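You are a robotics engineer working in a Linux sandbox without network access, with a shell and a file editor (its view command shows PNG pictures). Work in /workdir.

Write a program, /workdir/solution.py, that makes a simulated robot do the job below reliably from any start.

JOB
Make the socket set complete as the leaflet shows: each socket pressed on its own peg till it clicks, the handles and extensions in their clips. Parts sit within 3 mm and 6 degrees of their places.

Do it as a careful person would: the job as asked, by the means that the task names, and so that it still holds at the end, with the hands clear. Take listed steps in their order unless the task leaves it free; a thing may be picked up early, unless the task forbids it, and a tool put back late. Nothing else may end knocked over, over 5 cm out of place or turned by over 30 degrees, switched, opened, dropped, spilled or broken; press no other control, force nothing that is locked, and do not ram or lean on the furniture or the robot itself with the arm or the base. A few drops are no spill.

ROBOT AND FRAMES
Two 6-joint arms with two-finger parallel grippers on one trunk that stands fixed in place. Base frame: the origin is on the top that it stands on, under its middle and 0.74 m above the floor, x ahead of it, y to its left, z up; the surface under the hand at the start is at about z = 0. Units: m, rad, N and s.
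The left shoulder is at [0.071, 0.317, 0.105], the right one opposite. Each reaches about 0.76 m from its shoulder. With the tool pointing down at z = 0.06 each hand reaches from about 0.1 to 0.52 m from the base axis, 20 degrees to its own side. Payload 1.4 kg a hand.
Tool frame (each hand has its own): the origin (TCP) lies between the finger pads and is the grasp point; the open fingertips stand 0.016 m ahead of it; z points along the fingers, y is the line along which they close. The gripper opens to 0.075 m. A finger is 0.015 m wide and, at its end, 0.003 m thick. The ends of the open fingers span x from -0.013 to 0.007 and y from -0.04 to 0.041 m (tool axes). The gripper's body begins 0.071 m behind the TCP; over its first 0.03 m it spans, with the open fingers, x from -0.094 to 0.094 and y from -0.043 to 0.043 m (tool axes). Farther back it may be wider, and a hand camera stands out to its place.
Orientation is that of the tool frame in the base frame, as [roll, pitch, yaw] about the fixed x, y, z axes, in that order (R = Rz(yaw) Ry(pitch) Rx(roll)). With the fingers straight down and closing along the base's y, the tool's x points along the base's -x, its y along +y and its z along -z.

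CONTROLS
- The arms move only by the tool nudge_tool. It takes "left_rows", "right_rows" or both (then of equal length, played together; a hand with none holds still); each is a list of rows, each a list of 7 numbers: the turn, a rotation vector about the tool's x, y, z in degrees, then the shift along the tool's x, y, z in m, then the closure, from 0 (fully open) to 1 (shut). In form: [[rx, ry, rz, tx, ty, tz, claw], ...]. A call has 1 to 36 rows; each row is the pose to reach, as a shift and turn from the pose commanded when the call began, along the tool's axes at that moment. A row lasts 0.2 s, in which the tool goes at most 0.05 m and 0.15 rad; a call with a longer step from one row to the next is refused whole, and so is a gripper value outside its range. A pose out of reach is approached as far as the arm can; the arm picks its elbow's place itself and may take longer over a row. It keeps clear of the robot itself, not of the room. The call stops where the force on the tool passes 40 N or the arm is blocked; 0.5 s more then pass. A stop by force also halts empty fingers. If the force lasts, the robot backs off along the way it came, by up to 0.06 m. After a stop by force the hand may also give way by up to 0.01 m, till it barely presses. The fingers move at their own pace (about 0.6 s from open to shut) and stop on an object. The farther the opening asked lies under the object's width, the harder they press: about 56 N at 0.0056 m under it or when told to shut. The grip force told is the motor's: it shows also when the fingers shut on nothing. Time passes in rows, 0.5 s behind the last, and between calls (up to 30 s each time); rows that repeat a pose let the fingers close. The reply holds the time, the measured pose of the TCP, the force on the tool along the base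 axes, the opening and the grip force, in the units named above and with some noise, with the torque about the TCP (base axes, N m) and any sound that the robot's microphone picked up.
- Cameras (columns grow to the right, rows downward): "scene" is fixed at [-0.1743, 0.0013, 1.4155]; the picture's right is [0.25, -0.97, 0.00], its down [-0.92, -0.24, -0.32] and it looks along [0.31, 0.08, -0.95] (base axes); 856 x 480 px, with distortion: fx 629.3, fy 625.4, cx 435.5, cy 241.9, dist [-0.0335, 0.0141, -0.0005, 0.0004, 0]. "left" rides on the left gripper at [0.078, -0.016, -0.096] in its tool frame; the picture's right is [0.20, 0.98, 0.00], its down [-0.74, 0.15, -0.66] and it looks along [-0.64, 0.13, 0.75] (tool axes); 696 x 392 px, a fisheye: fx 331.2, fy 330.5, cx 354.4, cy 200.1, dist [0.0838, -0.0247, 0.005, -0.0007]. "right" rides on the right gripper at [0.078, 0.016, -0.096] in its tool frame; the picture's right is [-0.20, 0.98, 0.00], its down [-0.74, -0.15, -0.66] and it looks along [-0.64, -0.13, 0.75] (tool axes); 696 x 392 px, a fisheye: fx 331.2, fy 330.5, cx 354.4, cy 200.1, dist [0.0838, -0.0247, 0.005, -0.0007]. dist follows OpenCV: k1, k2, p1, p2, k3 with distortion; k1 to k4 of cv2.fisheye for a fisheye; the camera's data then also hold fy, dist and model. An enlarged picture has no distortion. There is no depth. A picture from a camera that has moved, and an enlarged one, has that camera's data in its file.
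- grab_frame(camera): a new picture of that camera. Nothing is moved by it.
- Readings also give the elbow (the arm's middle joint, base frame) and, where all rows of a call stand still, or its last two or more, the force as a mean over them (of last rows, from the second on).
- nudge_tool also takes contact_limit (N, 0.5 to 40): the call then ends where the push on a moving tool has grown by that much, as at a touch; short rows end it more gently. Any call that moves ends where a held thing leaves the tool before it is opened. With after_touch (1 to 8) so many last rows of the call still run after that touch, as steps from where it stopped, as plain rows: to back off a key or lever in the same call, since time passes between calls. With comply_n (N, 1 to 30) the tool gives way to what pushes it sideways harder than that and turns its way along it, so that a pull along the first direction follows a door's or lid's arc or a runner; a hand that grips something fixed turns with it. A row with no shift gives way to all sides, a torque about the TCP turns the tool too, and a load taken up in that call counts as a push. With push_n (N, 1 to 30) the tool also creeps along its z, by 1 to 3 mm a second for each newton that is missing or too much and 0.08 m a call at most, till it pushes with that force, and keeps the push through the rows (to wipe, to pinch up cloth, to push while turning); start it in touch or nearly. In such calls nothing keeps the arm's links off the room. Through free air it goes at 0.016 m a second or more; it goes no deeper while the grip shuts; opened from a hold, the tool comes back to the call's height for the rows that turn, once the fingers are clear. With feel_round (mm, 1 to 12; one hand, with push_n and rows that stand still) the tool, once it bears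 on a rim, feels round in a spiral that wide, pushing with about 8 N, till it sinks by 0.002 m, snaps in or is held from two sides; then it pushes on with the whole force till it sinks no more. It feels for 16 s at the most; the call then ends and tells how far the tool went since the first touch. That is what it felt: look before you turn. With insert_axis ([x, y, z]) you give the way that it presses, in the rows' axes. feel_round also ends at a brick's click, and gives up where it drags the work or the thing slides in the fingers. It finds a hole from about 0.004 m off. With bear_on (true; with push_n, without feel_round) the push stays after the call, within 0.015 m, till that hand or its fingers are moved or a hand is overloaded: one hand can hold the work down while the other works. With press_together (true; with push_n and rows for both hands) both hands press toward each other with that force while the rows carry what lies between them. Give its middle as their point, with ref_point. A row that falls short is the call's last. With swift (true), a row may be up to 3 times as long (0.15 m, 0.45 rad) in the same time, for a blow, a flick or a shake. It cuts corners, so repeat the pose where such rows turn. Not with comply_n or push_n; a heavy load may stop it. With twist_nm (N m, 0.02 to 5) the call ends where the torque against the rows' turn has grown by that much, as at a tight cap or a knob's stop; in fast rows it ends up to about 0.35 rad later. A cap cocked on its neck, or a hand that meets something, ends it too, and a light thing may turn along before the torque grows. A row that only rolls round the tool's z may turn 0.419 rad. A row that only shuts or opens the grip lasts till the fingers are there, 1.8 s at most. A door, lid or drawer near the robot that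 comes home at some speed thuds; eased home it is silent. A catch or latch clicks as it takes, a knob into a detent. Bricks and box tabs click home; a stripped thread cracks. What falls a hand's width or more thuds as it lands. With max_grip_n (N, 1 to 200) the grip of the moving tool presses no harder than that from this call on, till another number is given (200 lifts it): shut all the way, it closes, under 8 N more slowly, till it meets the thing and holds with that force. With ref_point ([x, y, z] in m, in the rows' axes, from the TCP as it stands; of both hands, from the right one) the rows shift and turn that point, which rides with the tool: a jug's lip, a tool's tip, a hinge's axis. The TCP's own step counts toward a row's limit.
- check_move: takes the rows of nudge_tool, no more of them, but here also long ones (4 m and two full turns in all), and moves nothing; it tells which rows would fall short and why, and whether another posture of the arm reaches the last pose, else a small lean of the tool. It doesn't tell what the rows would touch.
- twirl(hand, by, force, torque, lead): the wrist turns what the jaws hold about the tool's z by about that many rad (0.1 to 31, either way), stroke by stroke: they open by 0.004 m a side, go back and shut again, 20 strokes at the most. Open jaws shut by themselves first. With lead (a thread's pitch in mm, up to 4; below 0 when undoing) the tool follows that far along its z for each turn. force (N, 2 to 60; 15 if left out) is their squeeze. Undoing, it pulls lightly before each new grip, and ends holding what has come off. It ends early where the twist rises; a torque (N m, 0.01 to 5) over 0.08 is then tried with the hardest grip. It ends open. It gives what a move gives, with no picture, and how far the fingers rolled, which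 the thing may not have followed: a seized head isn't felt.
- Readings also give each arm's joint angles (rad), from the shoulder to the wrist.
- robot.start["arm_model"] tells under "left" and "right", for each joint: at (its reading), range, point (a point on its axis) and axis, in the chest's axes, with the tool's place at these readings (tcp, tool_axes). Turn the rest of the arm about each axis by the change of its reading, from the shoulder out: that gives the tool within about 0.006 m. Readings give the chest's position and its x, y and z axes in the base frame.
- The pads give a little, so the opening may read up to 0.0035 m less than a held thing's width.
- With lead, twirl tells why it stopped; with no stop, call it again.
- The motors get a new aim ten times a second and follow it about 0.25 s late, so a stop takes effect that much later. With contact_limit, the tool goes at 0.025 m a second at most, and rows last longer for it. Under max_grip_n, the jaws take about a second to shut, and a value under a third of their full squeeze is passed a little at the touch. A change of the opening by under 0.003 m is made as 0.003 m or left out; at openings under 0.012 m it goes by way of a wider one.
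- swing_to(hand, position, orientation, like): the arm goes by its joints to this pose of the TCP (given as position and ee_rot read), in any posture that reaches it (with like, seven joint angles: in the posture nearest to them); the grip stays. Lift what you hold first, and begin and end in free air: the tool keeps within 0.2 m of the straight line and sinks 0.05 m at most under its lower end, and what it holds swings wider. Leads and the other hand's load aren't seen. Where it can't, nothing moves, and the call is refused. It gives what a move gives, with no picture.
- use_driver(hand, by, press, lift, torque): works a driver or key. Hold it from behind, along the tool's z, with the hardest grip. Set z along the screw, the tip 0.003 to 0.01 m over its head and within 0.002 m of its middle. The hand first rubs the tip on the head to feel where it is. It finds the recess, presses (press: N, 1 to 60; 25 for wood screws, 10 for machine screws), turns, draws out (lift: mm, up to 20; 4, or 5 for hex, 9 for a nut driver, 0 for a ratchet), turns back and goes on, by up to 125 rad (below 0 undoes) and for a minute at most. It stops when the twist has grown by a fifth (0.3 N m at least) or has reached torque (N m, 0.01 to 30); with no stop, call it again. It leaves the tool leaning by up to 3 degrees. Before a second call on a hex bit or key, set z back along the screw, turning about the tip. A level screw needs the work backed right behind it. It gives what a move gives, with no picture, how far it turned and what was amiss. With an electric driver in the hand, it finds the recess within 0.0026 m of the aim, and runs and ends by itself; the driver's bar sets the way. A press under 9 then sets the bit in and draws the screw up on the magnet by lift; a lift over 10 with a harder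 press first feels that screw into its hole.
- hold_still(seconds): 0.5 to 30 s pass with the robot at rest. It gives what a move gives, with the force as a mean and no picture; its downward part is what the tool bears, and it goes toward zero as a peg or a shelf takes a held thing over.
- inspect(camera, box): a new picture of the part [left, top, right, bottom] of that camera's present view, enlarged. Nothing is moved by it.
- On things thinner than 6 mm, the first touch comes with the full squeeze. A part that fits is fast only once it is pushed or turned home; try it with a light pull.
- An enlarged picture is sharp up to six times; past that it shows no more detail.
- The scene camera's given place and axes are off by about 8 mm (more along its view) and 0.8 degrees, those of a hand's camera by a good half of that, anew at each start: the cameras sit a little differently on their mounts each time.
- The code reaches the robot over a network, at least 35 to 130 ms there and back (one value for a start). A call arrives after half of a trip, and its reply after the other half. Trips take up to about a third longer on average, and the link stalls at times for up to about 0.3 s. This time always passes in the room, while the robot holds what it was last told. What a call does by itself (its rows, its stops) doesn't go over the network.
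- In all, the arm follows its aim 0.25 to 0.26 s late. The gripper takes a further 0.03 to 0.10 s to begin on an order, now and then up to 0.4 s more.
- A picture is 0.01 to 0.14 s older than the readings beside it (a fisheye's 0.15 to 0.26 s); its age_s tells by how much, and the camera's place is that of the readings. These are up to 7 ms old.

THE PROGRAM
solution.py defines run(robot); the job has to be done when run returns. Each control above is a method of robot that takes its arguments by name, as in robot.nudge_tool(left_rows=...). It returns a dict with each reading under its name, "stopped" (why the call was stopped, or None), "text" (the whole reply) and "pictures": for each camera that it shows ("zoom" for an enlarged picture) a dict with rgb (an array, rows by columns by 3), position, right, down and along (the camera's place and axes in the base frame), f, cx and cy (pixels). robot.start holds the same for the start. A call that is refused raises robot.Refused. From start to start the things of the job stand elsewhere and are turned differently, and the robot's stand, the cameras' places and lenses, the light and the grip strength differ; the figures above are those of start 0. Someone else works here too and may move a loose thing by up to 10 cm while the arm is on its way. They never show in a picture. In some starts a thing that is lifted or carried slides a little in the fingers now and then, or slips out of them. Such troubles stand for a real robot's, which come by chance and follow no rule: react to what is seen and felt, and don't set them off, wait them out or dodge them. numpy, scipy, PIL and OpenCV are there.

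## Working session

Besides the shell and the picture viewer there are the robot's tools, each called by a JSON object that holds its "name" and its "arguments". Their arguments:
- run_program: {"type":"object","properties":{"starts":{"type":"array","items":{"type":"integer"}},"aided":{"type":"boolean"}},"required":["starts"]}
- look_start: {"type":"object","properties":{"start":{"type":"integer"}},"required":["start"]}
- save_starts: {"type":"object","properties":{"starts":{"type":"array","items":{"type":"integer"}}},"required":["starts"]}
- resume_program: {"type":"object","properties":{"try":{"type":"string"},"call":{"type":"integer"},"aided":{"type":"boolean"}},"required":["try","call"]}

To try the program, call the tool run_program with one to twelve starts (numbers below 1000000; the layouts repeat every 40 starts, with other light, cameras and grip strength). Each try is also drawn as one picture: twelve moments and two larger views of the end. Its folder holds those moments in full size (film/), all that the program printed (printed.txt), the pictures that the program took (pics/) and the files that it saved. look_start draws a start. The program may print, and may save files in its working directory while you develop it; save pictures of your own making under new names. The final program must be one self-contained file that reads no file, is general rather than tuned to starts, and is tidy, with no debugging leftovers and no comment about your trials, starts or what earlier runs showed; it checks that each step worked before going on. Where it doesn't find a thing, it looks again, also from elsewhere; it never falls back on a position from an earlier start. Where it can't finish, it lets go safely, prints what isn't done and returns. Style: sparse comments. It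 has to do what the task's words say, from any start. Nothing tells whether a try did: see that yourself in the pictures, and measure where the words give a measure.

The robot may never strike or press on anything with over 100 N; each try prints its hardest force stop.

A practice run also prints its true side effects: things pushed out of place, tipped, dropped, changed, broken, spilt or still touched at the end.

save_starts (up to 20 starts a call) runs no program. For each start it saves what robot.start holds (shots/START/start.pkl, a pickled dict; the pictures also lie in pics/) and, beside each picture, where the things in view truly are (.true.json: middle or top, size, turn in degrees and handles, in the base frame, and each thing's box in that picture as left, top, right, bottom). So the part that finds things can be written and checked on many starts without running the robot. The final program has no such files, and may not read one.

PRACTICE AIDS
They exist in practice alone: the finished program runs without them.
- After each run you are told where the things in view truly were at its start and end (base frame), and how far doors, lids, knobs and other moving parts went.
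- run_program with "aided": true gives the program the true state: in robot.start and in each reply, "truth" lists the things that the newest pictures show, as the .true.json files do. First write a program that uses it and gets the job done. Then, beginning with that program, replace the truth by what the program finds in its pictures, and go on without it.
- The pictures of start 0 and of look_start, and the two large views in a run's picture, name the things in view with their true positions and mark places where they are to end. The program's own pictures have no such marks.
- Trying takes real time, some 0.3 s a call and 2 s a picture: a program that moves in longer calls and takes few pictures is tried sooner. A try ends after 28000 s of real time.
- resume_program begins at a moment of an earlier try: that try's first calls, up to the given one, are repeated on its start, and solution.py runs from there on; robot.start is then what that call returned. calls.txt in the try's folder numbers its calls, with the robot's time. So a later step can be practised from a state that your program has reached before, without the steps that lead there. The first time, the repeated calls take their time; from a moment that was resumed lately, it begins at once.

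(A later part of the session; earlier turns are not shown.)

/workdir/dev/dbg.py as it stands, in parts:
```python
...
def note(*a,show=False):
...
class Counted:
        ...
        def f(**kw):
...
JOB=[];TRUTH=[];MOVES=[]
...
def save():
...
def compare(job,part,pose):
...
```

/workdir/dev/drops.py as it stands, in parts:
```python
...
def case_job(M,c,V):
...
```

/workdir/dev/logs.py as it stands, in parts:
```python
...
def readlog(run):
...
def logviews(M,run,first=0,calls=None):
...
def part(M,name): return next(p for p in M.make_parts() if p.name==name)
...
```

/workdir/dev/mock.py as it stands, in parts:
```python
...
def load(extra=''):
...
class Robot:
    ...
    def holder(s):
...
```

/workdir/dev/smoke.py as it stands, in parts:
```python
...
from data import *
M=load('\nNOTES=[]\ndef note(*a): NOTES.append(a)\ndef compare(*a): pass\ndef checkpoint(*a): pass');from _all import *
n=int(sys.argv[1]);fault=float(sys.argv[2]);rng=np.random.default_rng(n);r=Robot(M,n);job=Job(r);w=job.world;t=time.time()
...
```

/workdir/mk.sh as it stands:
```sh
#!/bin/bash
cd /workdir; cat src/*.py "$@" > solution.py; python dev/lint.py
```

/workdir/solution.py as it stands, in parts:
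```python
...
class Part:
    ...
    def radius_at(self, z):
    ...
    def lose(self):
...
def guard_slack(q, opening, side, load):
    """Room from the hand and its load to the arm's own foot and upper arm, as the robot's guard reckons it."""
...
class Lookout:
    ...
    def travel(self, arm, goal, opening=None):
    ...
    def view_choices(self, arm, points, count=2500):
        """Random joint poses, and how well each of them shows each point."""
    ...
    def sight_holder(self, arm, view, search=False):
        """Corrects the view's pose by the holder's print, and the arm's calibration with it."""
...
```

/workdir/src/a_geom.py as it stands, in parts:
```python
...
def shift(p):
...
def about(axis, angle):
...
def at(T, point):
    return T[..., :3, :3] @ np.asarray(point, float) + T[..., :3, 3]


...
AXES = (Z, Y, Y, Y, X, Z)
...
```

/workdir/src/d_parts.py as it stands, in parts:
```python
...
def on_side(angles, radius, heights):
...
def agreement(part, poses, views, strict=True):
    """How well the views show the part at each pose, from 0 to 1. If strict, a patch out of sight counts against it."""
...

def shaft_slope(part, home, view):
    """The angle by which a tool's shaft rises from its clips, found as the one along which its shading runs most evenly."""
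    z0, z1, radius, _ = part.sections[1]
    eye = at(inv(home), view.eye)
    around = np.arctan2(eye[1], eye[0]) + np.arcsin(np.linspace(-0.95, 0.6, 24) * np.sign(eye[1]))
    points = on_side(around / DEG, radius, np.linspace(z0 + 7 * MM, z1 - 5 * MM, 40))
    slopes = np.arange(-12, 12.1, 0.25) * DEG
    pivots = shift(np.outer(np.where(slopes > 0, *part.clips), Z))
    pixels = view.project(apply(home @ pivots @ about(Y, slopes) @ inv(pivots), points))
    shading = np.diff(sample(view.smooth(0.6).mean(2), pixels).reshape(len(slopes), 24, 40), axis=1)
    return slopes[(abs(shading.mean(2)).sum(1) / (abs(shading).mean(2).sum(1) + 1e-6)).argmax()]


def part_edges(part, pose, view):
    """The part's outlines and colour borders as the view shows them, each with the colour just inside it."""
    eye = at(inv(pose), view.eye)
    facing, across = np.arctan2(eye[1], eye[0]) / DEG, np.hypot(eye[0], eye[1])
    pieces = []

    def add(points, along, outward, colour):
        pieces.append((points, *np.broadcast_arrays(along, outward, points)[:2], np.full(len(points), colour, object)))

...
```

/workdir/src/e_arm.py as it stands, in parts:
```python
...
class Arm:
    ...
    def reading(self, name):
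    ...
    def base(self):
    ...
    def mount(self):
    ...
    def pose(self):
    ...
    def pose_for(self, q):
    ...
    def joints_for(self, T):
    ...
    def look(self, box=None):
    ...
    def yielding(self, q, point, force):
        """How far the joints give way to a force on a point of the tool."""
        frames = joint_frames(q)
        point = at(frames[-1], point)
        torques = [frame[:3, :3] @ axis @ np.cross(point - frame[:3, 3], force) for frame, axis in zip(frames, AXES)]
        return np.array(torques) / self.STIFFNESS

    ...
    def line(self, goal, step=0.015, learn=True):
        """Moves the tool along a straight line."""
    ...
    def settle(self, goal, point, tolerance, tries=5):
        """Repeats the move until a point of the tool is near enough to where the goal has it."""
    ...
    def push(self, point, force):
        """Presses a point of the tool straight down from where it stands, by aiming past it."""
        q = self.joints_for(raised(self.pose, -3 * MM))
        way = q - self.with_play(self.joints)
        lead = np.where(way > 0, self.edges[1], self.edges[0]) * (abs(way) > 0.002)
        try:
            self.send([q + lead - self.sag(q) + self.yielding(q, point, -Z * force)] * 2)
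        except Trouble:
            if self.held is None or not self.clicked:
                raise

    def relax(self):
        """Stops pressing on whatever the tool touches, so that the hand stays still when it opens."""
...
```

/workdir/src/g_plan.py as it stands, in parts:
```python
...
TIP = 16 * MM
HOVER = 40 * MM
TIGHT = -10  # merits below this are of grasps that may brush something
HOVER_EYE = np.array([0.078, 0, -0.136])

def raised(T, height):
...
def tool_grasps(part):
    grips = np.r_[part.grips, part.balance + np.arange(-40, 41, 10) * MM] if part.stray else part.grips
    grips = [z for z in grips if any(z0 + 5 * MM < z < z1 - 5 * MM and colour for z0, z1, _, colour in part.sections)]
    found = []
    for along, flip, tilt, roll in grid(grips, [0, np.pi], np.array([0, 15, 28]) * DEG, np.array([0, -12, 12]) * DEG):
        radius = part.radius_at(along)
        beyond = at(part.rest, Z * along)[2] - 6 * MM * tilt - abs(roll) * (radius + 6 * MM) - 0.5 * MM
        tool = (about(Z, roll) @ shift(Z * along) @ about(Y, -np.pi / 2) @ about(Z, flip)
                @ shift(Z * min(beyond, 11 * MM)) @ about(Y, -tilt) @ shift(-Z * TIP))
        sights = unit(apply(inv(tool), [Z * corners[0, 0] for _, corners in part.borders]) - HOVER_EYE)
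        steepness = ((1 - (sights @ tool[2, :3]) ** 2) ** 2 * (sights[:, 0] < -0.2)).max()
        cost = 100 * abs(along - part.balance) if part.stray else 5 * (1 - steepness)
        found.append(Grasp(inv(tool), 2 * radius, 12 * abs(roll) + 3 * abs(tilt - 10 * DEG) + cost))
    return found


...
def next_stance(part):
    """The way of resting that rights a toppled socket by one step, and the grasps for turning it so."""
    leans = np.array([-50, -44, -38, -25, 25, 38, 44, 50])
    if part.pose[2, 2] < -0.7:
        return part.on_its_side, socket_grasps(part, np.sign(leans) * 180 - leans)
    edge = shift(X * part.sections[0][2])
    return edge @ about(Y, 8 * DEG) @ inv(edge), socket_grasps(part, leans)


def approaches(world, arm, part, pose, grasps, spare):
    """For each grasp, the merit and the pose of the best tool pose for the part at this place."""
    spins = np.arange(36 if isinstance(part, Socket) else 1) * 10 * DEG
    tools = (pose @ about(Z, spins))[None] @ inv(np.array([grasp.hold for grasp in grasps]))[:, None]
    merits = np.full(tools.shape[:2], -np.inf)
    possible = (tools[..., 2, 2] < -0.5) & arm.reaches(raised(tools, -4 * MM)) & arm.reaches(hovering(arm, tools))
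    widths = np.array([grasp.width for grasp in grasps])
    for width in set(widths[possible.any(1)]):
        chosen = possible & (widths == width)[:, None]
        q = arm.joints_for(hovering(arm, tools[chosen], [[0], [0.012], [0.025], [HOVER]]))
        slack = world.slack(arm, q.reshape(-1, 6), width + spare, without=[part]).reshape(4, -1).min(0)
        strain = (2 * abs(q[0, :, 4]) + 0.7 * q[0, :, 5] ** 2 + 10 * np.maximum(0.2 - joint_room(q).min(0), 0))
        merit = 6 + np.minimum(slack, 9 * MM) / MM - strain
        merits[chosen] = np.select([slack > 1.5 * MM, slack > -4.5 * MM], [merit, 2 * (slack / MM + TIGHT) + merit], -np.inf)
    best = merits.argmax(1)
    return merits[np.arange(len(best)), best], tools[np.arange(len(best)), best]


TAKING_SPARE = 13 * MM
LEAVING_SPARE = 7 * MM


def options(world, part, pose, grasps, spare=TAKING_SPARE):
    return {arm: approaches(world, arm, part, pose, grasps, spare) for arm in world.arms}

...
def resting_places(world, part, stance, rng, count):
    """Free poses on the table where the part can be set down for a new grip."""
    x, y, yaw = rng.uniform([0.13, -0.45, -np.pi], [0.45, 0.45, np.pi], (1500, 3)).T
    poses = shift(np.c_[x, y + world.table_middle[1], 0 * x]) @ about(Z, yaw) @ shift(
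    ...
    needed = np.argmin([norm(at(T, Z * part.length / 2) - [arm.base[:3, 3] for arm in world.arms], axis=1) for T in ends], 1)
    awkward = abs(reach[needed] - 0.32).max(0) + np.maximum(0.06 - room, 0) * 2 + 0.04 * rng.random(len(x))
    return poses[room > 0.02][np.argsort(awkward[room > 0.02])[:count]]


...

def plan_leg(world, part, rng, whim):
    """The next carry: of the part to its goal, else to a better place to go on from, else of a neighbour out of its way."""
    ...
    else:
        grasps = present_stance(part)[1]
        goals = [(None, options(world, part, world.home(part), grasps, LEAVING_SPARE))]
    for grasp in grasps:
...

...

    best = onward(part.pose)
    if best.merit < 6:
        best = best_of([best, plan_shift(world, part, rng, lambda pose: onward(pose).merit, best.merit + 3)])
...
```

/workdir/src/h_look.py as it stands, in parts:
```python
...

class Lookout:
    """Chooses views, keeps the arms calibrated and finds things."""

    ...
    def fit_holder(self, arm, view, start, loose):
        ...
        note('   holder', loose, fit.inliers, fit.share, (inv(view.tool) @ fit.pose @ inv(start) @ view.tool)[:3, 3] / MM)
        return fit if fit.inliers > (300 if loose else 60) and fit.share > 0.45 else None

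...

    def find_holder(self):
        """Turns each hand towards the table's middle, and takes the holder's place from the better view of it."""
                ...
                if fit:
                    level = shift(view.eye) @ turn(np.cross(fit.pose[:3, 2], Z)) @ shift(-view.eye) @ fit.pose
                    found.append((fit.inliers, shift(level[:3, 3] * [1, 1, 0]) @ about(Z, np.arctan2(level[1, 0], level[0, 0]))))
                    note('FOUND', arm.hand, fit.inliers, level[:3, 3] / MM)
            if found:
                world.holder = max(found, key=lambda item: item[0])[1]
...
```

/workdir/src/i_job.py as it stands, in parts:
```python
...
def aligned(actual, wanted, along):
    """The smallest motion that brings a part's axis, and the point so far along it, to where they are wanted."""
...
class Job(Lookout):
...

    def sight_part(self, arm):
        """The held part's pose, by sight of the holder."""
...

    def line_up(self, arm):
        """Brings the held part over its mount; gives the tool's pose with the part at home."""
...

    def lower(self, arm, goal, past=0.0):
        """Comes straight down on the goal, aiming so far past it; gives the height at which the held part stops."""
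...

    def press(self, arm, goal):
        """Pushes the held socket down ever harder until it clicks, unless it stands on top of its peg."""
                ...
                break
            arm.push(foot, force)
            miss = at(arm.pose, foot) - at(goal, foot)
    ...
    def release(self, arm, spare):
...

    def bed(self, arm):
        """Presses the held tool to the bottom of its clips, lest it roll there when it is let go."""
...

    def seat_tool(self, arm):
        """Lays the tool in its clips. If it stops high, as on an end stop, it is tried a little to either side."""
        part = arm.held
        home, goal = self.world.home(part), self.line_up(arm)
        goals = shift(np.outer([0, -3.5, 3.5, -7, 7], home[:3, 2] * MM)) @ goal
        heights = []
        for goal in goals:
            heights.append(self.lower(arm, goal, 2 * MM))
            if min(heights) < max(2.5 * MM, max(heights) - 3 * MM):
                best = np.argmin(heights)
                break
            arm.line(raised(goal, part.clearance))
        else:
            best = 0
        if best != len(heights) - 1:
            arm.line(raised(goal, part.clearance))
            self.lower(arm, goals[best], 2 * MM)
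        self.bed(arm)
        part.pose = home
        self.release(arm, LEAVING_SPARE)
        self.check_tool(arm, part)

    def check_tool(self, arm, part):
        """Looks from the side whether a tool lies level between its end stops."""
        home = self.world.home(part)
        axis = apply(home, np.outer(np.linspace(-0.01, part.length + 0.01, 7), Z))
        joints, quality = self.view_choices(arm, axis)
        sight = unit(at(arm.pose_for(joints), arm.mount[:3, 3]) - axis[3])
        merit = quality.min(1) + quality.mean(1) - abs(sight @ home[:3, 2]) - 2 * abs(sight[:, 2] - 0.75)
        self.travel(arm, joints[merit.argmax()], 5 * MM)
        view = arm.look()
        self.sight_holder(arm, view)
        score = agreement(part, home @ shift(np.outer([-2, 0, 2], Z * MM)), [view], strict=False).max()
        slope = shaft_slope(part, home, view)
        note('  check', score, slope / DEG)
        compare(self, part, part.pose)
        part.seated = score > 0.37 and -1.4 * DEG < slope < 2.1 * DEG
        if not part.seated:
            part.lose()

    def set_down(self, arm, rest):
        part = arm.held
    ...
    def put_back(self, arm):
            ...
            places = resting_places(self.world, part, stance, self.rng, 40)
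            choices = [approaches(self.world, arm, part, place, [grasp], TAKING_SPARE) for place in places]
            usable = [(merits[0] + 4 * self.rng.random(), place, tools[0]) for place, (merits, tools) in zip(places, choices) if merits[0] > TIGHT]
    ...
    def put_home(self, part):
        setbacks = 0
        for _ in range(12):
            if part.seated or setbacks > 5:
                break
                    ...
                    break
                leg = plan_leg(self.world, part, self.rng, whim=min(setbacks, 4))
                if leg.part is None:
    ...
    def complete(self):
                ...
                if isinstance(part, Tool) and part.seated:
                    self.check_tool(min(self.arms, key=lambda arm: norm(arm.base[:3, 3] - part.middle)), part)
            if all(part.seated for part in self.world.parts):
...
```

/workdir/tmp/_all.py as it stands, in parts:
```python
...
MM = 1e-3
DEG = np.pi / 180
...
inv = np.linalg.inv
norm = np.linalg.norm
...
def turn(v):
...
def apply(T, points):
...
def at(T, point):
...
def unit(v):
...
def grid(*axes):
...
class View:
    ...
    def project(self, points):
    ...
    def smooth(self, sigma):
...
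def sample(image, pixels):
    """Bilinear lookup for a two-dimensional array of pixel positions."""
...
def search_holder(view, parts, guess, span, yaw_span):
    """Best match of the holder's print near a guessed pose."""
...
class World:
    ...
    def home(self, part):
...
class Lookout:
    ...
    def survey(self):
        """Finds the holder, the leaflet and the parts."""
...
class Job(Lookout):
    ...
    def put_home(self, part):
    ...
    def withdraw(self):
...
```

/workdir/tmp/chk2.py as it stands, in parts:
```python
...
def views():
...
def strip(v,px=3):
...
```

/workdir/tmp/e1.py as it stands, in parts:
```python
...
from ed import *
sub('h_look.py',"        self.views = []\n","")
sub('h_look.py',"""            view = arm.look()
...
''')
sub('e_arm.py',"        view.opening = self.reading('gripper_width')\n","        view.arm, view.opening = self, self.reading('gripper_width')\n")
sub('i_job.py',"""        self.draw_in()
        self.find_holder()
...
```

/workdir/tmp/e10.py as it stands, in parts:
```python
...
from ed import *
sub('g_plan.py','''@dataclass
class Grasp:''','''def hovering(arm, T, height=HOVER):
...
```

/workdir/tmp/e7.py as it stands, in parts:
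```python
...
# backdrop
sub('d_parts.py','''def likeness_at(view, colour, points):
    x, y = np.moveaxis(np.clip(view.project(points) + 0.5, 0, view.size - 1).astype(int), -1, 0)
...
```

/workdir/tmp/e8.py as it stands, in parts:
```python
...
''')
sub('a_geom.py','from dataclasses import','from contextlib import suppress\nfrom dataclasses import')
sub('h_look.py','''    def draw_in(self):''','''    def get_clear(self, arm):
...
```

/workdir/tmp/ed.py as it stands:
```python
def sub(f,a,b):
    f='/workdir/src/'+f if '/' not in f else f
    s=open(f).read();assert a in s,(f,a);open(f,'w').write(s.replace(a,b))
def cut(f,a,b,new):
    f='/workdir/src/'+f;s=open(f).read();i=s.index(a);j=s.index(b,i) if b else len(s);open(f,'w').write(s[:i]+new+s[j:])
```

View /workdir/tmp/a.png

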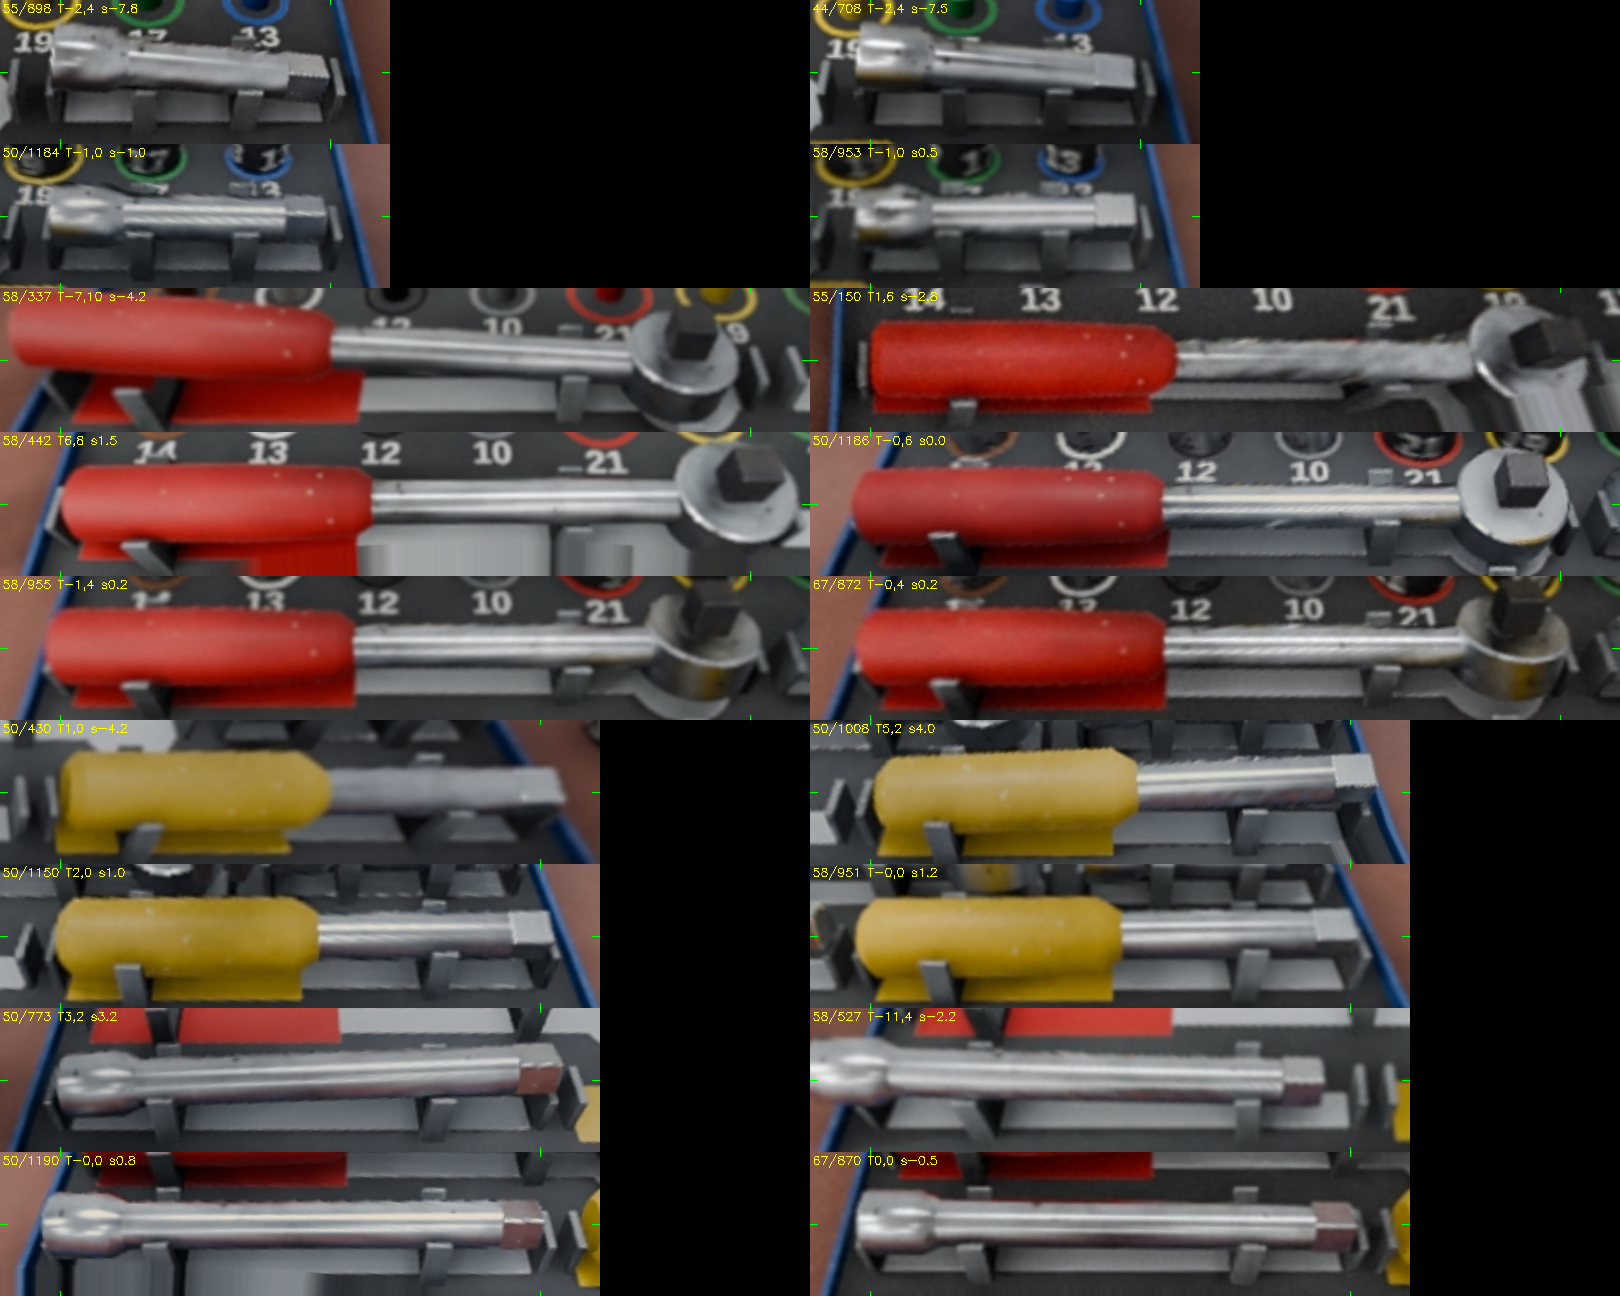

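```bash
cd /workdir; python - <<'EOF'
import sys;sys.path[:0]=['/workdir/tmp']
from ed import *
cut('d_parts.py','def shaft_slope','def part_edges','''def shaft_rise(part, home, view):
    """How far the upper outline of a tool's shaft shows above its place, as (score, rises at the tool's two ends)."""
    z0, z1, radius, _ = part.sections[1]
    eye = at(inv(home), view.eye)
    limb = np.arctan2(eye[1], eye[0]) - np.sign(eye[1]) * np.arccos(radius / norm(eye[:2]))
    step, heights = 0.25 * MM, np.linspace(z0 + 7 * MM, z1 - 3 * MM, 40)
    points = np.array([on_side([limb / DEG], radius + k * step, heights) for k in range(-32, 64)])
    shading = np.log(sample(view.smooth(0.6).min(2), view.project(apply(home, points))).clip(55, 130))
    edges = sum(shading[k:k - 16] * weight for k, weight in enumerate(np.r_[np.full(6, 1 / 6), np.full(10, -0.1)]))
    rises = grid(*[np.arange(-16, 48)] * 2)
    rows = 26.5 + rises[:, :1] + np.diff(rises) * heights / part.length
    scores = edges[np.int32(rows + 0.5), np.arange(40)].mean(1)
    return scores.max(), rises[scores.argmax()] * step / np.cos(limb)


''')
EOF
cat > tmp/chk3.py <<'EOF'
from chk2 import *
R={}
for v in views():
    s,r=shaft_rise(v.part,v.home,v);z={'sh':0,'ra':6,'sp':0,'lo':0}[v.name[:2]];rid=v.T[2]>z+1.2
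    e=unit(v.eye-at(v.home,Z*v.part.length/2))
    R.setdefault((v.name[:2],rid),[]).append((s,*r/MM,v.T[0],v.call,norm(v.eye-at(v.home,Z*v.part.length/2))/MM,e@v.home[:3,2],e[2]))
for k,r in sorted(R.items()):
    r=np.array(r);m=np.median(r[:,1:3],0)
    print(k,len(r),'score %.2f..%.2f'%(r[:,0].min(),np.median(r[:,0])),m.round(1),np.median(abs(r[:,1:3]-m),0).round(1),'; '.join(f'{x[4]:.0f}: {x[0]:.2f} {x[1]:.1f},{x[2]:.1f} T{x[3]:.0f}'+('' if k[1] else f' d{x[5]:.0f} a{x[6]:.1f} e{x[7]:.1f}') for x in r if k[1] or abs(x[1:3]-m).max()>1.4))
EOF
cd tmp; python chk3.py
```

```text
('lo', False) 17 score 0.36..0.63 [-0.7 -0.7] [1.1 1.1] 1182: 0.63 -2.2,0.4 T-0 d213 a-0.0 e0.8; 864: 0.64 -0.4,-2.1 T0 d193 a-0.1 e0.8; 870: 0.69 0.0,-3.4 T0 d221 a0.0 e0.8; 876: 0.64 0.8,-2.1 T0 d230 a0.1 e0.8; 887: 0.63 -3.1,0.4 T-0 d225 a-0.0 e0.8; 588: 0.66 0.4,-2.6 T0 d242 a0.1 e0.8; 417: 0.69 -2.6,-1.8 T-0 d230 a0.3 e0.8; 902: 0.48 0.8,-1.5 T1 d234 a0.2 e0.7; 578: 0.64 -2.2,-0.4 T2 d238 a-0.3 e0.8
('lo', True) 3 score 0.45..0.50 [-3.4  3.9] [0.1 2.2] 755: 0.57 -3.5,3.9 T3; 773: 0.50 -3.4,6.1 T3; 527: 0.45 5.1,-2.1 T-11
('ra', False) 49 score 0.23..0.55 [ 0.4 -0.8] [1.  1.3] 896: 0.40 0.0,-4.7 T-0 d270 a-0.3 e0.7; 1186: 0.25 0.4,-3.7 T-0 d241 a0.1 e0.8; 689: 0.36 3.9,-2.5 T-1 d203 a-0.0 e0.7; 943: 0.47 4.2,-3.4 T-1 d203 a-0.1 e0.8; 949: 0.59 5.0,-4.4 T-1 d226 a-0.1 e0.9; 955: 0.53 4.9,-3.1 T-1 d223 a-0.0 e0.8; 795: 0.44 2.1,-2.4 T-0 d216 a0.0 e0.7; 860: 0.45 5.3,-4.1 T-0 d218 a0.0 e0.8; 815: 0.48 1.6,-4.4 T-1 d235 a0.0 e0.8; 871: 0.60 1.0,-5.5 T-1 d212 a-0.0 e0.9; 877: 0.52 0.8,-3.5 T-1 d216 a0.1 e0.8; 883: 0.57 2.0,-4.9 T-1 d200 a0.1 e0.8; 518: 0.67 -0.5,-2.3 T-1 d225 a-0.0 e0.9; 621: 0.58 -2.0,-0.8 T0 d210 a-0.1 e0.8; 654: 0.58 -1.6,-0.4 T-1 d232 a0.0 e0.8; 246: 0.60 -2.4,0.0 T2 d215 a0.2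 e0.8; 447: 0.56 -2.3,0.9 T0 d242 a0.0 e0.9; 479: 0.51 -2.2,0.9 T1 d244 a0.1 e0.8; 625: 0.63 0.9,-3.2 T0 d237 a-0.0 e0.8; 816: 0.40 -3.0,-0.8 T0 d235 a-0.0 e0.8; 326: 0.23 -0.7,1.1 T-0 d249 a-0.1 e0.7; 227: 0.58 2.3,-1.8 T-1 d220 a0.1 e0.9; 452: 0.54 -2.1,1.3 T0 d219 a-0.0 e0.8; 150: 0.63 0.0,-4.4 T1 d260 a-0.4 e0.9; 297: 0.57 -1.5,-0.8 T-0 d215 a0.0 e0.8; 494: 0.61 -1.5,-0.8 T-1 d209 a-0.0 e0.8; 134: 0.35 2.6,-0.4 T0 d237 a0.1 e0.8; 228: 0.31 0.0,1.4 T-1 d218 a0.0 e0.7; 670: 0.57 2.1,-1.7 T1 d200 a0.0 e0.8; 708: 0.37 0.0,0.8 T-1 d221 a0.0 e0.8; 798: 0.55 -0.4,1.3 T0 d220 a0.1 e0.8
('ra', True) 2 score 0.39..0.51 [ 7.9 -1.7] [8.4 4.2] 337: 0.39 16.3,-5.9 T-7; 442: 0.62 -0.5,2.5 T6
('sh', False) 17 score 0.19..0.39 [-1.8 -1.5] [0.6 1. ] 873: 0.35 -2.0,-3.0 T1 d222 a-0.0 e0.7; 1184: 0.39 -2.4,-3.4 T-1 d232 a-0.0 e0.7; 671: 0.45 -5.8,2.2 T-1 d197 a0.1 e0.7; 941: 0.40 -1.8,-2.9 T-1 d232 a-0.1 e0.7; 947: 0.37 -2.2,-3.3 T-1 d234 a0.1 e0.7; 297: 0.43 -3.4,0.4 T-2 d217 a-0.1 e0.8; 198: 0.31 -1.8,0.7 T0 d240 a0.0 e0.8; 640: 0.25 -0.4,-1.1 T-1 d233 a0.0 e0.7; 356: 0.55 -0.4,-1.5 T0 d225 a0.1 e0.8; 195: 0.69 -0.4,-1.3 T-0 d207 a-0.0 e0.8; 768: 0.29 0.4,-2.6 T-0 d242 a0.0 e0.8
('sh', True) 4 score 0.45..0.60 [ 7.5 -3.1] [0.6 1. ] 708: 0.45 3.2,-1.4 T-2; 898: 0.54 7.3,-5.0 T-2; 997: 0.65 7.8,-3.3 T-3; 1121: 0.66 8.4,-2.9 T-3
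('sp', False) 24 score 0.49..0.62 [-1.5  0. ] [1.1 0.4] 1188: 0.49 0.4,-1.1 T2 d252 a0.0 e0.8; 945: 0.52 -4.7,1.8 T-0 d241 a-0.0 e0.7; 951: 0.66 0.0,1.0 T-0 d193 a-0.0 e0.7; 862: 0.64 -4.5,0.4 T1 d217 a-0.0 e0.8; 868: 0.71 -4.2,0.0 T1 d199 a-0.1 e0.8; 834: 0.53 -0.4,-2.2 T1 d240 a0.1 e0.8; 873: 0.53 -0.7,-2.1 T1 d233 a-0.0 e0.7; 879: 0.55 -1.2,-2.3 T1 d226 a-0.1 e0.8; 885: 0.52 -4.6,-2.9 T1 d221 a-0.1 e0.8; 313: 0.70 -2.2,-1.5 T2 d203 a0.2 e0.7; 690: 0.70 1.3,-2.5 T-1 d196 a-0.0 e0.8; 299: 0.65 -3.5,0.0 T-0 d257 a0.0 e0.9; 958: 0.64 -2.6,-1.7 T2 d227 a-0.1 e0.8; 464: 0.67 -4.1,-1.2 T0 d251 a-0.2 e0.8
('sp', True) 4 score 0.59..0.63 [-3.2  6.2] [0.4 1. ] 1008: 0.59 -3.3,7.0 T5; 554: 0.66 -2.1,5.4 T2; 729: 0.69 -3.9,8.5 T3; 846: 0.60 -3.1,5.0 T4
```

```bash
cd /workdir; cat > tmp/e2.py <<'EOF'
import sys;sys.path[:0]=['/workdir/tmp']
from ed import *
old=open('/workdir/runs/043_start46/solution.py').read()
cut('d_parts.py','def shaft_rise','def part_edges',old[old.index('def shaft_slope'):old.index('def part_edges')])
sub('a_geom.py',"    return T[..., :3, :3] @ np.asarray(point, float) + T[..., :3, 3]","    return (T[..., :3, :3] @ np.asarray(point, float)[..., None])[..., 0] + T[..., :3, 3]")
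sub('e_arm.py',"""        torques = [frame[:3, :3] @ axis @ np.cross(point - frame[:3, 3], force) for frame, axis in zip(frames, AXES)]
        return np.array(torques) / self.STIFFNESS""","""        torques = [(frame[..., :3, :3] @ axis * np.cross(point - frame[..., :3, 3], force)).sum(-1) for frame, axis in zip(frames, AXES)]
        return np.stack(torques, -1) / self.STIFFNESS""")
sub('e_arm.py',"Presses a point of the tool straight down from where it stands, by aiming past it.","Presses on with a point of the tool from where it stands, by aiming past it.")
sub('e_arm.py',"self.joints_for(raised(self.pose, -3 * MM))","self.joints_for(shift(unit(force) * 3 * MM) @ self.pose)")
sub('e_arm.py',"self.yielding(q, point, -Z * force)] * 2)","self.yielding(q, point, force)] * 2)")
sub('i_job.py',"arm.push(foot, force)","arm.push(foot, -Z * force)")
cut('i_job.py','    def lower(self, arm, goal','    def press(','''    def lower(self, arm, goal):
        datum = at(arm.hold, Z * arm.held.datum)
        arm.settle(raised(goal, arm.held.clearance), datum, 1.2 * MM, 6)
        arm.clicked = False
        arm.line(goal, step=0.004, learn=False)
        note('  down', (at(arm.pose, datum) - at(goal, datum)) / MM, arm.reading('ft_force'), (arm.pose @ arm.hold)[2, 2] / DEG)

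''')
cut('i_job.py','    def bed(self, arm):','    def set_down(','''    def seat_tool(self, arm):
        """Dips the tool's thick end between the end stops, draws it back against its stop and beds the whole in the clips."""
        part = arm.held
        home, goal = self.world.home(part), self.line_up(arm)
        axis = home[:3, 2]
        dipped = home @ shift(-X * 1.5 * MM) @ about(Y, 12 * MM / part.length) @ inv(home) @ goal
        self.lower(arm, shift(axis * 3.5 * MM) @ dipped)
        state(self, arm, 'dip')
        arm.line(shift(-axis * 9 * MM) @ dipped, step=0.004, learn=False)
        state(self, arm, 'draw')
        stop = at(inv(goal @ arm.hold) @ arm.pose, arm.hold[:3, 3])[2]
        arm.line(shift(axis * (stop - 2 * MM) - Z * 2 * MM) @ goal, step=0.004, learn=False)
        state(self, arm, 'lay')
        arm.push(at(arm.hold, Z * part.datum), -12 * Z - axis)
        state(self, arm, 'push')
        arm.relax()
        part.pose = home
        self.release(arm, LEAVING_SPARE)
        self.check_tool(part)

    def side_view(self, part):
        """A view of the tool's clips from the side, by the arm that has the better one."""
        home = self.world.home(part)
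        axis = apply(home, np.outer(np.linspace(-0.01, part.length + 0.01, 7), Z))
        choices = []
        for arm in self.arms:
            joints, quality = self.view_choices(arm, axis, 5000)
            sight = unit(at(arm.pose_for(joints), arm.mount[:3, 3]) - at(home, Z * np.mean(part.sections[1][:2])))
            merit = quality.min(1) + quality.mean(1) - abs(sight @ home[:3, 2]) - 2 * abs(sight[:, 2] - 0.75)
            choices.append((merit.max() + 0.15 * arm.aim_known, arm, joints[merit.argmax()]))
        _, arm, joints = max(choices, key=lambda item: item[0])
        self.travel(arm, joints, 5 * MM)
        view = arm.look()
        self.sight_holder(arm, view)
        return view

    def check_tool(self, part):
        """Looks whether a tool lies level between its end stops; if it seems not to, further views have a vote."""
        home, votes = self.world.home(part), 0
        for _ in range(3):
            view = self.side_view(part)
            score = agreement(part, home @ shift(np.outer([-2, 0, 2], Z * MM)), [view], strict=False).max()
            slope = shaft_slope(part, home, view)
            note('  check', score, slope / DEG)
            compare(self, part, part.pose)
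            votes += 1 if score > 0.33 and -1.4 * DEG < slope < 2 * DEG else -1
            if votes not in (-1, 0):
                break
        part.seated = votes > 0
        if not part.seated:
            part.lose()

''')
sub('i_job.py',"self.check_tool(min(self.arms, key=lambda arm: norm(arm.base[:3, 3] - part.middle)), part)","self.check_tool(part)")
cut('g_plan.py',"    for along, flip, tilt, roll in grid(grips","        sights = ",'''    for along, flip, tilt, roll, depth in grid(grips, [0, np.pi], np.array([0, 15, 28]) * DEG, np.array([0, -12, 12]) * DEG, [5.5 * MM, 11 * MM]):
        radius = part.radius_at(along)
        beyond = min(at(part.rest, Z * along)[2] - 6 * MM * tilt - abs(roll) * (radius + 6 * MM) - 0.5 * MM, depth)
        tool = (about(Z, roll) @ shift(Z * along) @ about(Y, -np.pi / 2) @ about(Z, flip)
                @ shift(Z * beyond) @ about(Y, -tilt) @ shift(-Z * TIP))
''')
sub('g_plan.py',"12 * abs(roll) + 3 * abs(tilt - 10 * DEG) + cost))","12 * abs(roll) + 3 * abs(tilt - 10 * DEG) + (depth < 6 * MM) + cost))")
sub('g_plan.py',"np.array([-50, -44, -38, -25, 25, 38, 44, 50])","np.array([-56, -50, -44, -38, -25, 25, 38, 44, 50, 56])")
sub('g_plan.py',"""    edge = shift(X * part.sections[0][2])
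    return edge @ about(Y, 8 * DEG) @ inv(edge)""","""    edge = shift(X * part.sections[0][2])
    return edge @ about(Y, 0.45 * np.arctan2(edge[0, 3], part.balance)) @ inv(edge)""")
sub('g_plan.py',"""def approaches(world, arm, part, pose, grasps, spare):
    \"\"\"For each grasp, the merit and the pose of the best tool pose for the part at this place.\"\"\"
""","""def approaches(world, arm, part, pose, grasps, seating=False):
    \"\"\"For each grasp, the merit and the pose of the best tool pose for the part at this place.\"\"\"
    spare = LEAVING_SPARE if seating else TAKING_SPARE
""")
sub('g_plan.py',"""        strain = (2""","""        slack = np.minimum(slack, world.slack(arm, q[0], width - 2 * MM, without=[part]))
        if seating:
            pressing = q[0] + arm.yielding(q[0], at(inv(tools[chosen]), at(pose, Z * part.datum)), -18 * Z)
            slack = np.minimum(slack, guard_slack(pressing, width, arm.side, np.zeros((0, 4))))
        strain = (2""")
sub('g_plan.py',"""TAKING_SPARE = 13 * MM
LEAVING_SPARE = 7 * MM


def options(world, part, pose, grasps, spare=TAKING_SPARE):
    return {arm: approaches(world, arm, part, pose, grasps, spare) for arm in world.arms}""","""def options(world, part, pose, grasps, seating=False):
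    return {arm: approaches(world, arm, part, pose, grasps, seating) for arm in world.arms}""")
sub('g_plan.py',"HOVER = 40 * MM\n","HOVER = 40 * MM\nTAKING_SPARE, LEAVING_SPARE = 13 * MM, 7 * MM\n")
sub('g_plan.py',"world.home(part), grasps, LEAVING_SPARE))]","world.home(part), grasps, seating=True))]")
sub('i_job.py',"[grasp], TAKING_SPARE)","[grasp])")
sub('g_plan.py',"+ 0.04 * rng.random(len(x))","+ 0.04 * rng.random(len(x))\n    awkward += 0.1 * norm(axis.mean(1) - world.holder[:3, 3], axis=1)")
sub('g_plan.py',"def plan_leg(world, part, rng, whim):","def plan_leg(world, part, rng, whim, good_enough):")
sub('g_plan.py',"    if best.merit < 6:","    if best.merit < good_enough:")
sub('i_job.py',"""        for _ in range(12):
            if part.seated""","""        for attempt in range(12):
            if part.seated""")
sub('i_job.py',"whim=min(setbacks, 4))","whim=min(setbacks, 4), good_enough=max(6 - 2 * attempt, -3))")
EOF
python tmp/e2.py; cat >> dev/dbg.py <<'EOF'
def state(job,arm,tag):
    part=arm.held;T=inv(job.world.holder)@arm.pose@arm.hold
    note('   '+tag,(T-part.home)[:3,3]/MM,T[2,2]/DEG,T[1,2]/DEG)
EOF
sed -i 's/def compare(\*a): pass/def compare(*a): pass\\ndef state(*a): pass/' dev/smoke.py; cat tmp/t_why.py | head -30; ls tmp/t_*.py; cat tmp/t_loop.py
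```

```text
from sys import path,argv;path[:0]=['/workdir/dev']
from drops import *
M=load('\ndef note(*a): pass');from _all import *
C=cases('041');found=pickle.load(open('/workdir/tmp/found_041.pkl','rb'))
for i in eval(argv[1]):
    c=C[i];V=case_views(M,c)[:1];job=case_job(M,c,V);w=job.world;p=next(p for p in w.parts if p.name==c['name']);t=time.time()
    for q in w.parts:
        if q.pose is None: q.pose,q.seated=shift([0,0,-1.]),True
    pose=found[i][1];p.pose,p.stray,p.seated=pose@about(Z,np.arctan2(pose[2,1],pose[2,0])),True,False
    print(i,p.name,np.round(at(inv(w.holder),p.middle)/MM),np.round((inv(w.holder)@p.pose)[:3,2],2))
    st,G=present_stance(p)
    for spare in (.013,.007):
        out=[]
        for g in G:
            for arm in w.arms:
                sp=np.arange(36 if isinstance(p,Socket) else 1)*10*DEG;T=p.pose@about(Z,sp)@inv(g.hold)
                T=T[(T[:,2,2]<-.5)&arm.reaches(raised(T,-4*MM))&arm.reaches(hovering(arm,T))]
                if not len(T): continue
                q=arm.joints_for(hovering(arm,T,[[0],[.012],[.025],[HOVER]]));sl=w.slack(arm,q.reshape(-1,6),g.width+spare,without=[p]).reshape(4,-1).min(0)
                out.append((round(sl.max()/MM,1),arm.hand[0],round(np.degrees(np.arctan2(g.hold[0,2],-g.hold[2,2])))))
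        print('  ',spare,[(float(a),b,c) for a,b,c in sorted(out)[::-1][:5]])
tmp/t_b.py
tmp/t_chk.py
tmp/t_f2.py
tmp/t_f3.py
tmp/t_fall.py
tmp/t_look.py
tmp/t_loop.py
tmp/t_near.py
tmp/t_plan.py
tmp/t_scene.py
tmp/t_spot.py
tmp/t_stray.py
tmp/t_why.py
tmp/t_x.py
from sys import path,argv;path[:0]=['/workdir/dev']
from drops import *
M=load('\ndef note(*a): pass');from _all import *
for call in (502,537,573,614):
    V=logviews(M,'042_start50',calls=range(call-2,call+3))[-1:];job=case_job(M,dict(run='042_start50'),V);w=job.world;p=w.parts[10];p.stray=True
    st,G=next_stance(p);print(call,np.round(p.middle/MM),np.round(p.pose[:3,2],2))
    for tilt in (None,-6,0):
        T=p.pose if tilt is None else shift(p.middle*[1,1,0]+Z*(.011+tilt*.0001))@about(Z,np.arctan2(p.pose[1,2],p.pose[0,2]))@about(Y,(90-tilt)*DEG)@shift(-Z*.019)
        O=options(w,p,T,G);print('   ',tilt,[np.round(O[a][0]).tolist() for a in w.arms])
print(np.round([g.cost for g in G],1))
```

```bash
cd /workdir; cat > tmp/e3.py <<'EOF'
import sys;sys.path[:0]=['/workdir/tmp']
from ed import *
sub('h_look.py',"fit.inliers > (300 if loose else 60)","fit.inliers > (200 if loose else 60)")
sub('h_look.py',"""    def find_holder(self):""",'''    def follow_holder(self, arm, view):
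        """Sights the holder in a view that must show it, and takes its place anew if it has been moved."""
        world = self.world
        if self.sight_holder(arm, view):
            return
        fit = self.fit_holder(arm, view, search_holder(view, world.parts, world.holder, 0.11, 15 * DEG), loose=True)
        if fit:
            note('MOVED', (levelled(fit.pose, view.eye) - world.holder)[:3, 3] / MM)
            world.holder = levelled(fit.pose, view.eye)
            for part in world.parts:
                if part.seated:
                    part.pose = world.home(part)
            self.sight_holder(arm, view)

    def find_holder(self):''')
sub('h_look.py',"""                    level = shift(view.eye) @ turn(np.cross(fit.pose[:3, 2], Z)) @ shift(-view.eye) @ fit.pose
                    found.append((fit.inliers, shift(level[:3, 3] * [1, 1, 0]) @ about(Z, np.arctan2(level[1, 0], level[0, 0]))))
                    note('FOUND', arm.hand, fit.inliers, level[:3, 3] / MM)
""","""                    found.append((fit.inliers, levelled(fit.pose, view.eye)))
""")
sub('h_look.py',"class Lookout:",'''def levelled(pose, eye):
    """The pose, swung about the eye that saw it until it lies flat, and set on the table."""
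    pose = shift(eye) @ turn(np.cross(pose[:3, 2], Z)) @ shift(-eye) @ pose
    return shift(pose[:3, 3] * [1, 1, 0]) @ about(Z, np.arctan2(pose[1, 0], pose[0, 0]))


class Lookout:''')
sub('i_job.py',"""        view = arm.look()
        self.sight_holder(arm, view)
        compare(self, arm.held""","""        view = arm.look()
        self.follow_holder(arm, view)
        compare(self, arm.held""")
sub('i_job.py',"""        view = arm.look()
        self.sight_holder(arm, view)
        return view
""","""        view = arm.look()
        self.follow_holder(arm, view)
        return view
""")
sub('i_job.py',"""        part = arm.held
        home = self.world.home(part)
        arm.line(raised(aligned(arm.pose @ arm.hold, home, part.datum) @ arm.pose, part.clearance + 5 * MM))
        return aligned(self.sight_part(arm), home, part.datum) @ arm.pose
""","""        part = arm.held
        arm.line(raised(aligned(arm.pose @ arm.hold, self.world.home(part), part.datum) @ arm.pose, part.clearance + 5 * MM))
        view = arm.look()
        self.follow_holder(arm, view)
        compare(self, arm.held, view.tool @ arm.hold)
        return aligned(view.tool @ arm.hold, self.world.home(part), part.datum) @ arm.pose
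""")
cut('i_job.py',"    def sight_part(","    def line_up(","")
sub('i_job.py',"        home, goal = self.world.home(part), self.line_up(arm)\n","        goal, home = self.line_up(arm), self.world.home(part)\n")
sub('i_job.py',"""        home, votes = self.world.home(part), 0
        for _ in range(3):
            view = self.side_view(part)
""","""        votes = 0
        for _ in range(3):
            view, home = self.side_view(part), self.world.home(part)
""")
EOF
python tmp/e3.py; cat > tmp/t_mv.py <<'EOF'
from sys import path,argv;path[:0]=['/workdir/dev']
from drops import *;import collections
M=load('\ndef note(*a): pass');from _all import *
rng=np.random.default_rng(0);out=[]
for run in('042_start58','042_start67'):
  calls=[d['call'] for d in readlog(run) if d['held'] and not d['zoom']][::2]
  for v in logviews(M,run,calls=calls):
    job=case_job(M,dict(run=run),[v]);w=job.world;arm=job.arms[v.hand=='right'];arm.held=next(p for p in w.parts if p.name==v.held);arm.hold=v.hold;arm.calibrate=lambda *a:0
    H=w.holder;f=job.fit_holder(arm,v,H,False);d=rng.choice([6,10,15,30,70]);a=rng.uniform(0,6.3);w.holder=H@shift([d*MM*np.cos(a),d*MM*np.sin(a),0])@about(Z,rng.normal()*d*.002)
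    for p in w.parts:
        if p.seated: p.pose=w.home(p)
    H1=w.holder;P=v.pose;job.follow_holder(arm,v);c=arm.held.home[:3,3]
    e=norm(at(inv(v.pose)@w.holder,c)-at(inv(P)@f.pose,c))/MM;out.append(f"{d}{'M' if w.holder is not H1 else 'k' if v.pose is not P else '-'}{e:.0f}/{f.inliers}")
print(' '.join(out))
EOF
python tmp/t_mv.py
```

```text
Traceback (most recent call last):
  File "/workdir/tmp/t_mv.py", line 13, in <module>
    e=norm(at(inv(v.pose)@w.holder,c)-at(inv(P)@f.pose,c))/MM;out.append(f"{d}{'M' if w.holder is not H1 else 'k' if v.pose is not P else '-'}{e:.0f}/{f.inliers}")
                                                ^^^^^^
AttributeError: 'NoneType' object has no attribute 'pose'
```

```bash
cd /workdir; sed -i 's/f=job.fit_holder(arm,v,H,False);d=/f=job.fit_holder(arm,v,H,False)\n    if f is None: out.append(f"NONE{v.call}");continue\n    d=/' tmp/t_mv.py; python tmp/t_mv.py; python - <<'EOF'
import glob,re,numpy as np
R=[]
for d in glob.glob('/workdir/runs/04[23]*'):
    if d.endswith('043_start44'): continue
    L=[re.sub(' +',' ',l.strip()) for l in open(d+'/notes.txt')]
    for a,b,c in zip(L,L[1:],L[2:]):
        if ' holder 0' in a and ' VS ' in b and ' in ' in c: R.append([float(x) for x in re.findall(r'-?\d+\.?\d*',a)][2:])
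R=np.array(R);print(len(R),np.percentile(R[:,0],[0,1,5,50]),np.percentile(R[:,1],[0,1,5,50]),np.percentile(np.linalg.norm(R[:,2:],axis=1),[50,95,99,100]))
EOF
```

```text
70M0/485 30M0/874 30M0/524 70M0/233 10M0/333 70M0/535 70M0/527 6k0/232 15-14/141 NONE712 6k0/454 30M0/776 10M0/534 70M0/239 30M0/486 10k0/611 10k0/519 30M0/240 15M0/348 10-7/166
207 [ 53.    64.74 147.3  614.  ] [0.49   0.5006 0.593  0.73  ] [1.03440804 1.97179572 2.65461787 2.91719043]
```

```bash
cd /workdir; cat > dev/x6.py <<'EOF'
class Again(Exception): pass
class Lab(Job):
    def release(self,arm,spare):
        if self.more: raise Again()
        Job.release(self,arm,spare)
    more=0
    def seat_tool(self,arm):
        part=arm.held;hold=arm.hold;pose=part.pose
        for self.more in (2,1,0):
            e=self.rng2.uniform(-4,6)*bool(self.more);arm.hold=hold@shift(-Z*e*MM);note('TRIAL',part.name,e)
            try: Job.seat_tool(self,arm)
            except Again:
                arm.look();compare(self,part,arm.pose@arm.hold);part.pose=pose
                try: arm.line(raised(arm.pose,20*MM))
                except Trouble: self.more=0;raise
            except Trouble: self.more=0;raise
def run(robot):
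    t=time.time();robot=Counted(robot)
    try:
        job=Lab(robot);JOB[:]=[job];w=job.world
        seed=int(abs(robot.start['left_position'][1])*1e4)+7;job.rng2=np.random.default_rng(seed)
        job.survey();S,R,P,L=w.parts[16:]
        for k,part in enumerate([S,R,P,L]*3):
            if part.seated: part.lose()
            job.put_home(part)
            if CALLS[0]>800: break
        job.withdraw()
    except Exception: print(traceback.format_exc()[-420:])
    save();print('real',round(time.time()-t),'calls',CALLS[0])
EOF
./mk.sh dev/dbg.py dev/x6.py; timeout 570 python dev/smoke.py 3 0.05 ratchet,short,grey,spinner,long
```

```text
CALL 2056 Job.release(self, arm, spare)
CALL 2062 Job.seat_tool(self, arm)
unused: ['.complete', 'SHOW']
left [] calls 546 70 s Counter({'TROUBLE the left arm stopped: force': 1, 'TROUBLE something slipped out of the left hand': 1, 'TROUBLE the right arm stopped: force': 1, 'TROUBLE something slipped out of the right han': 1})
```

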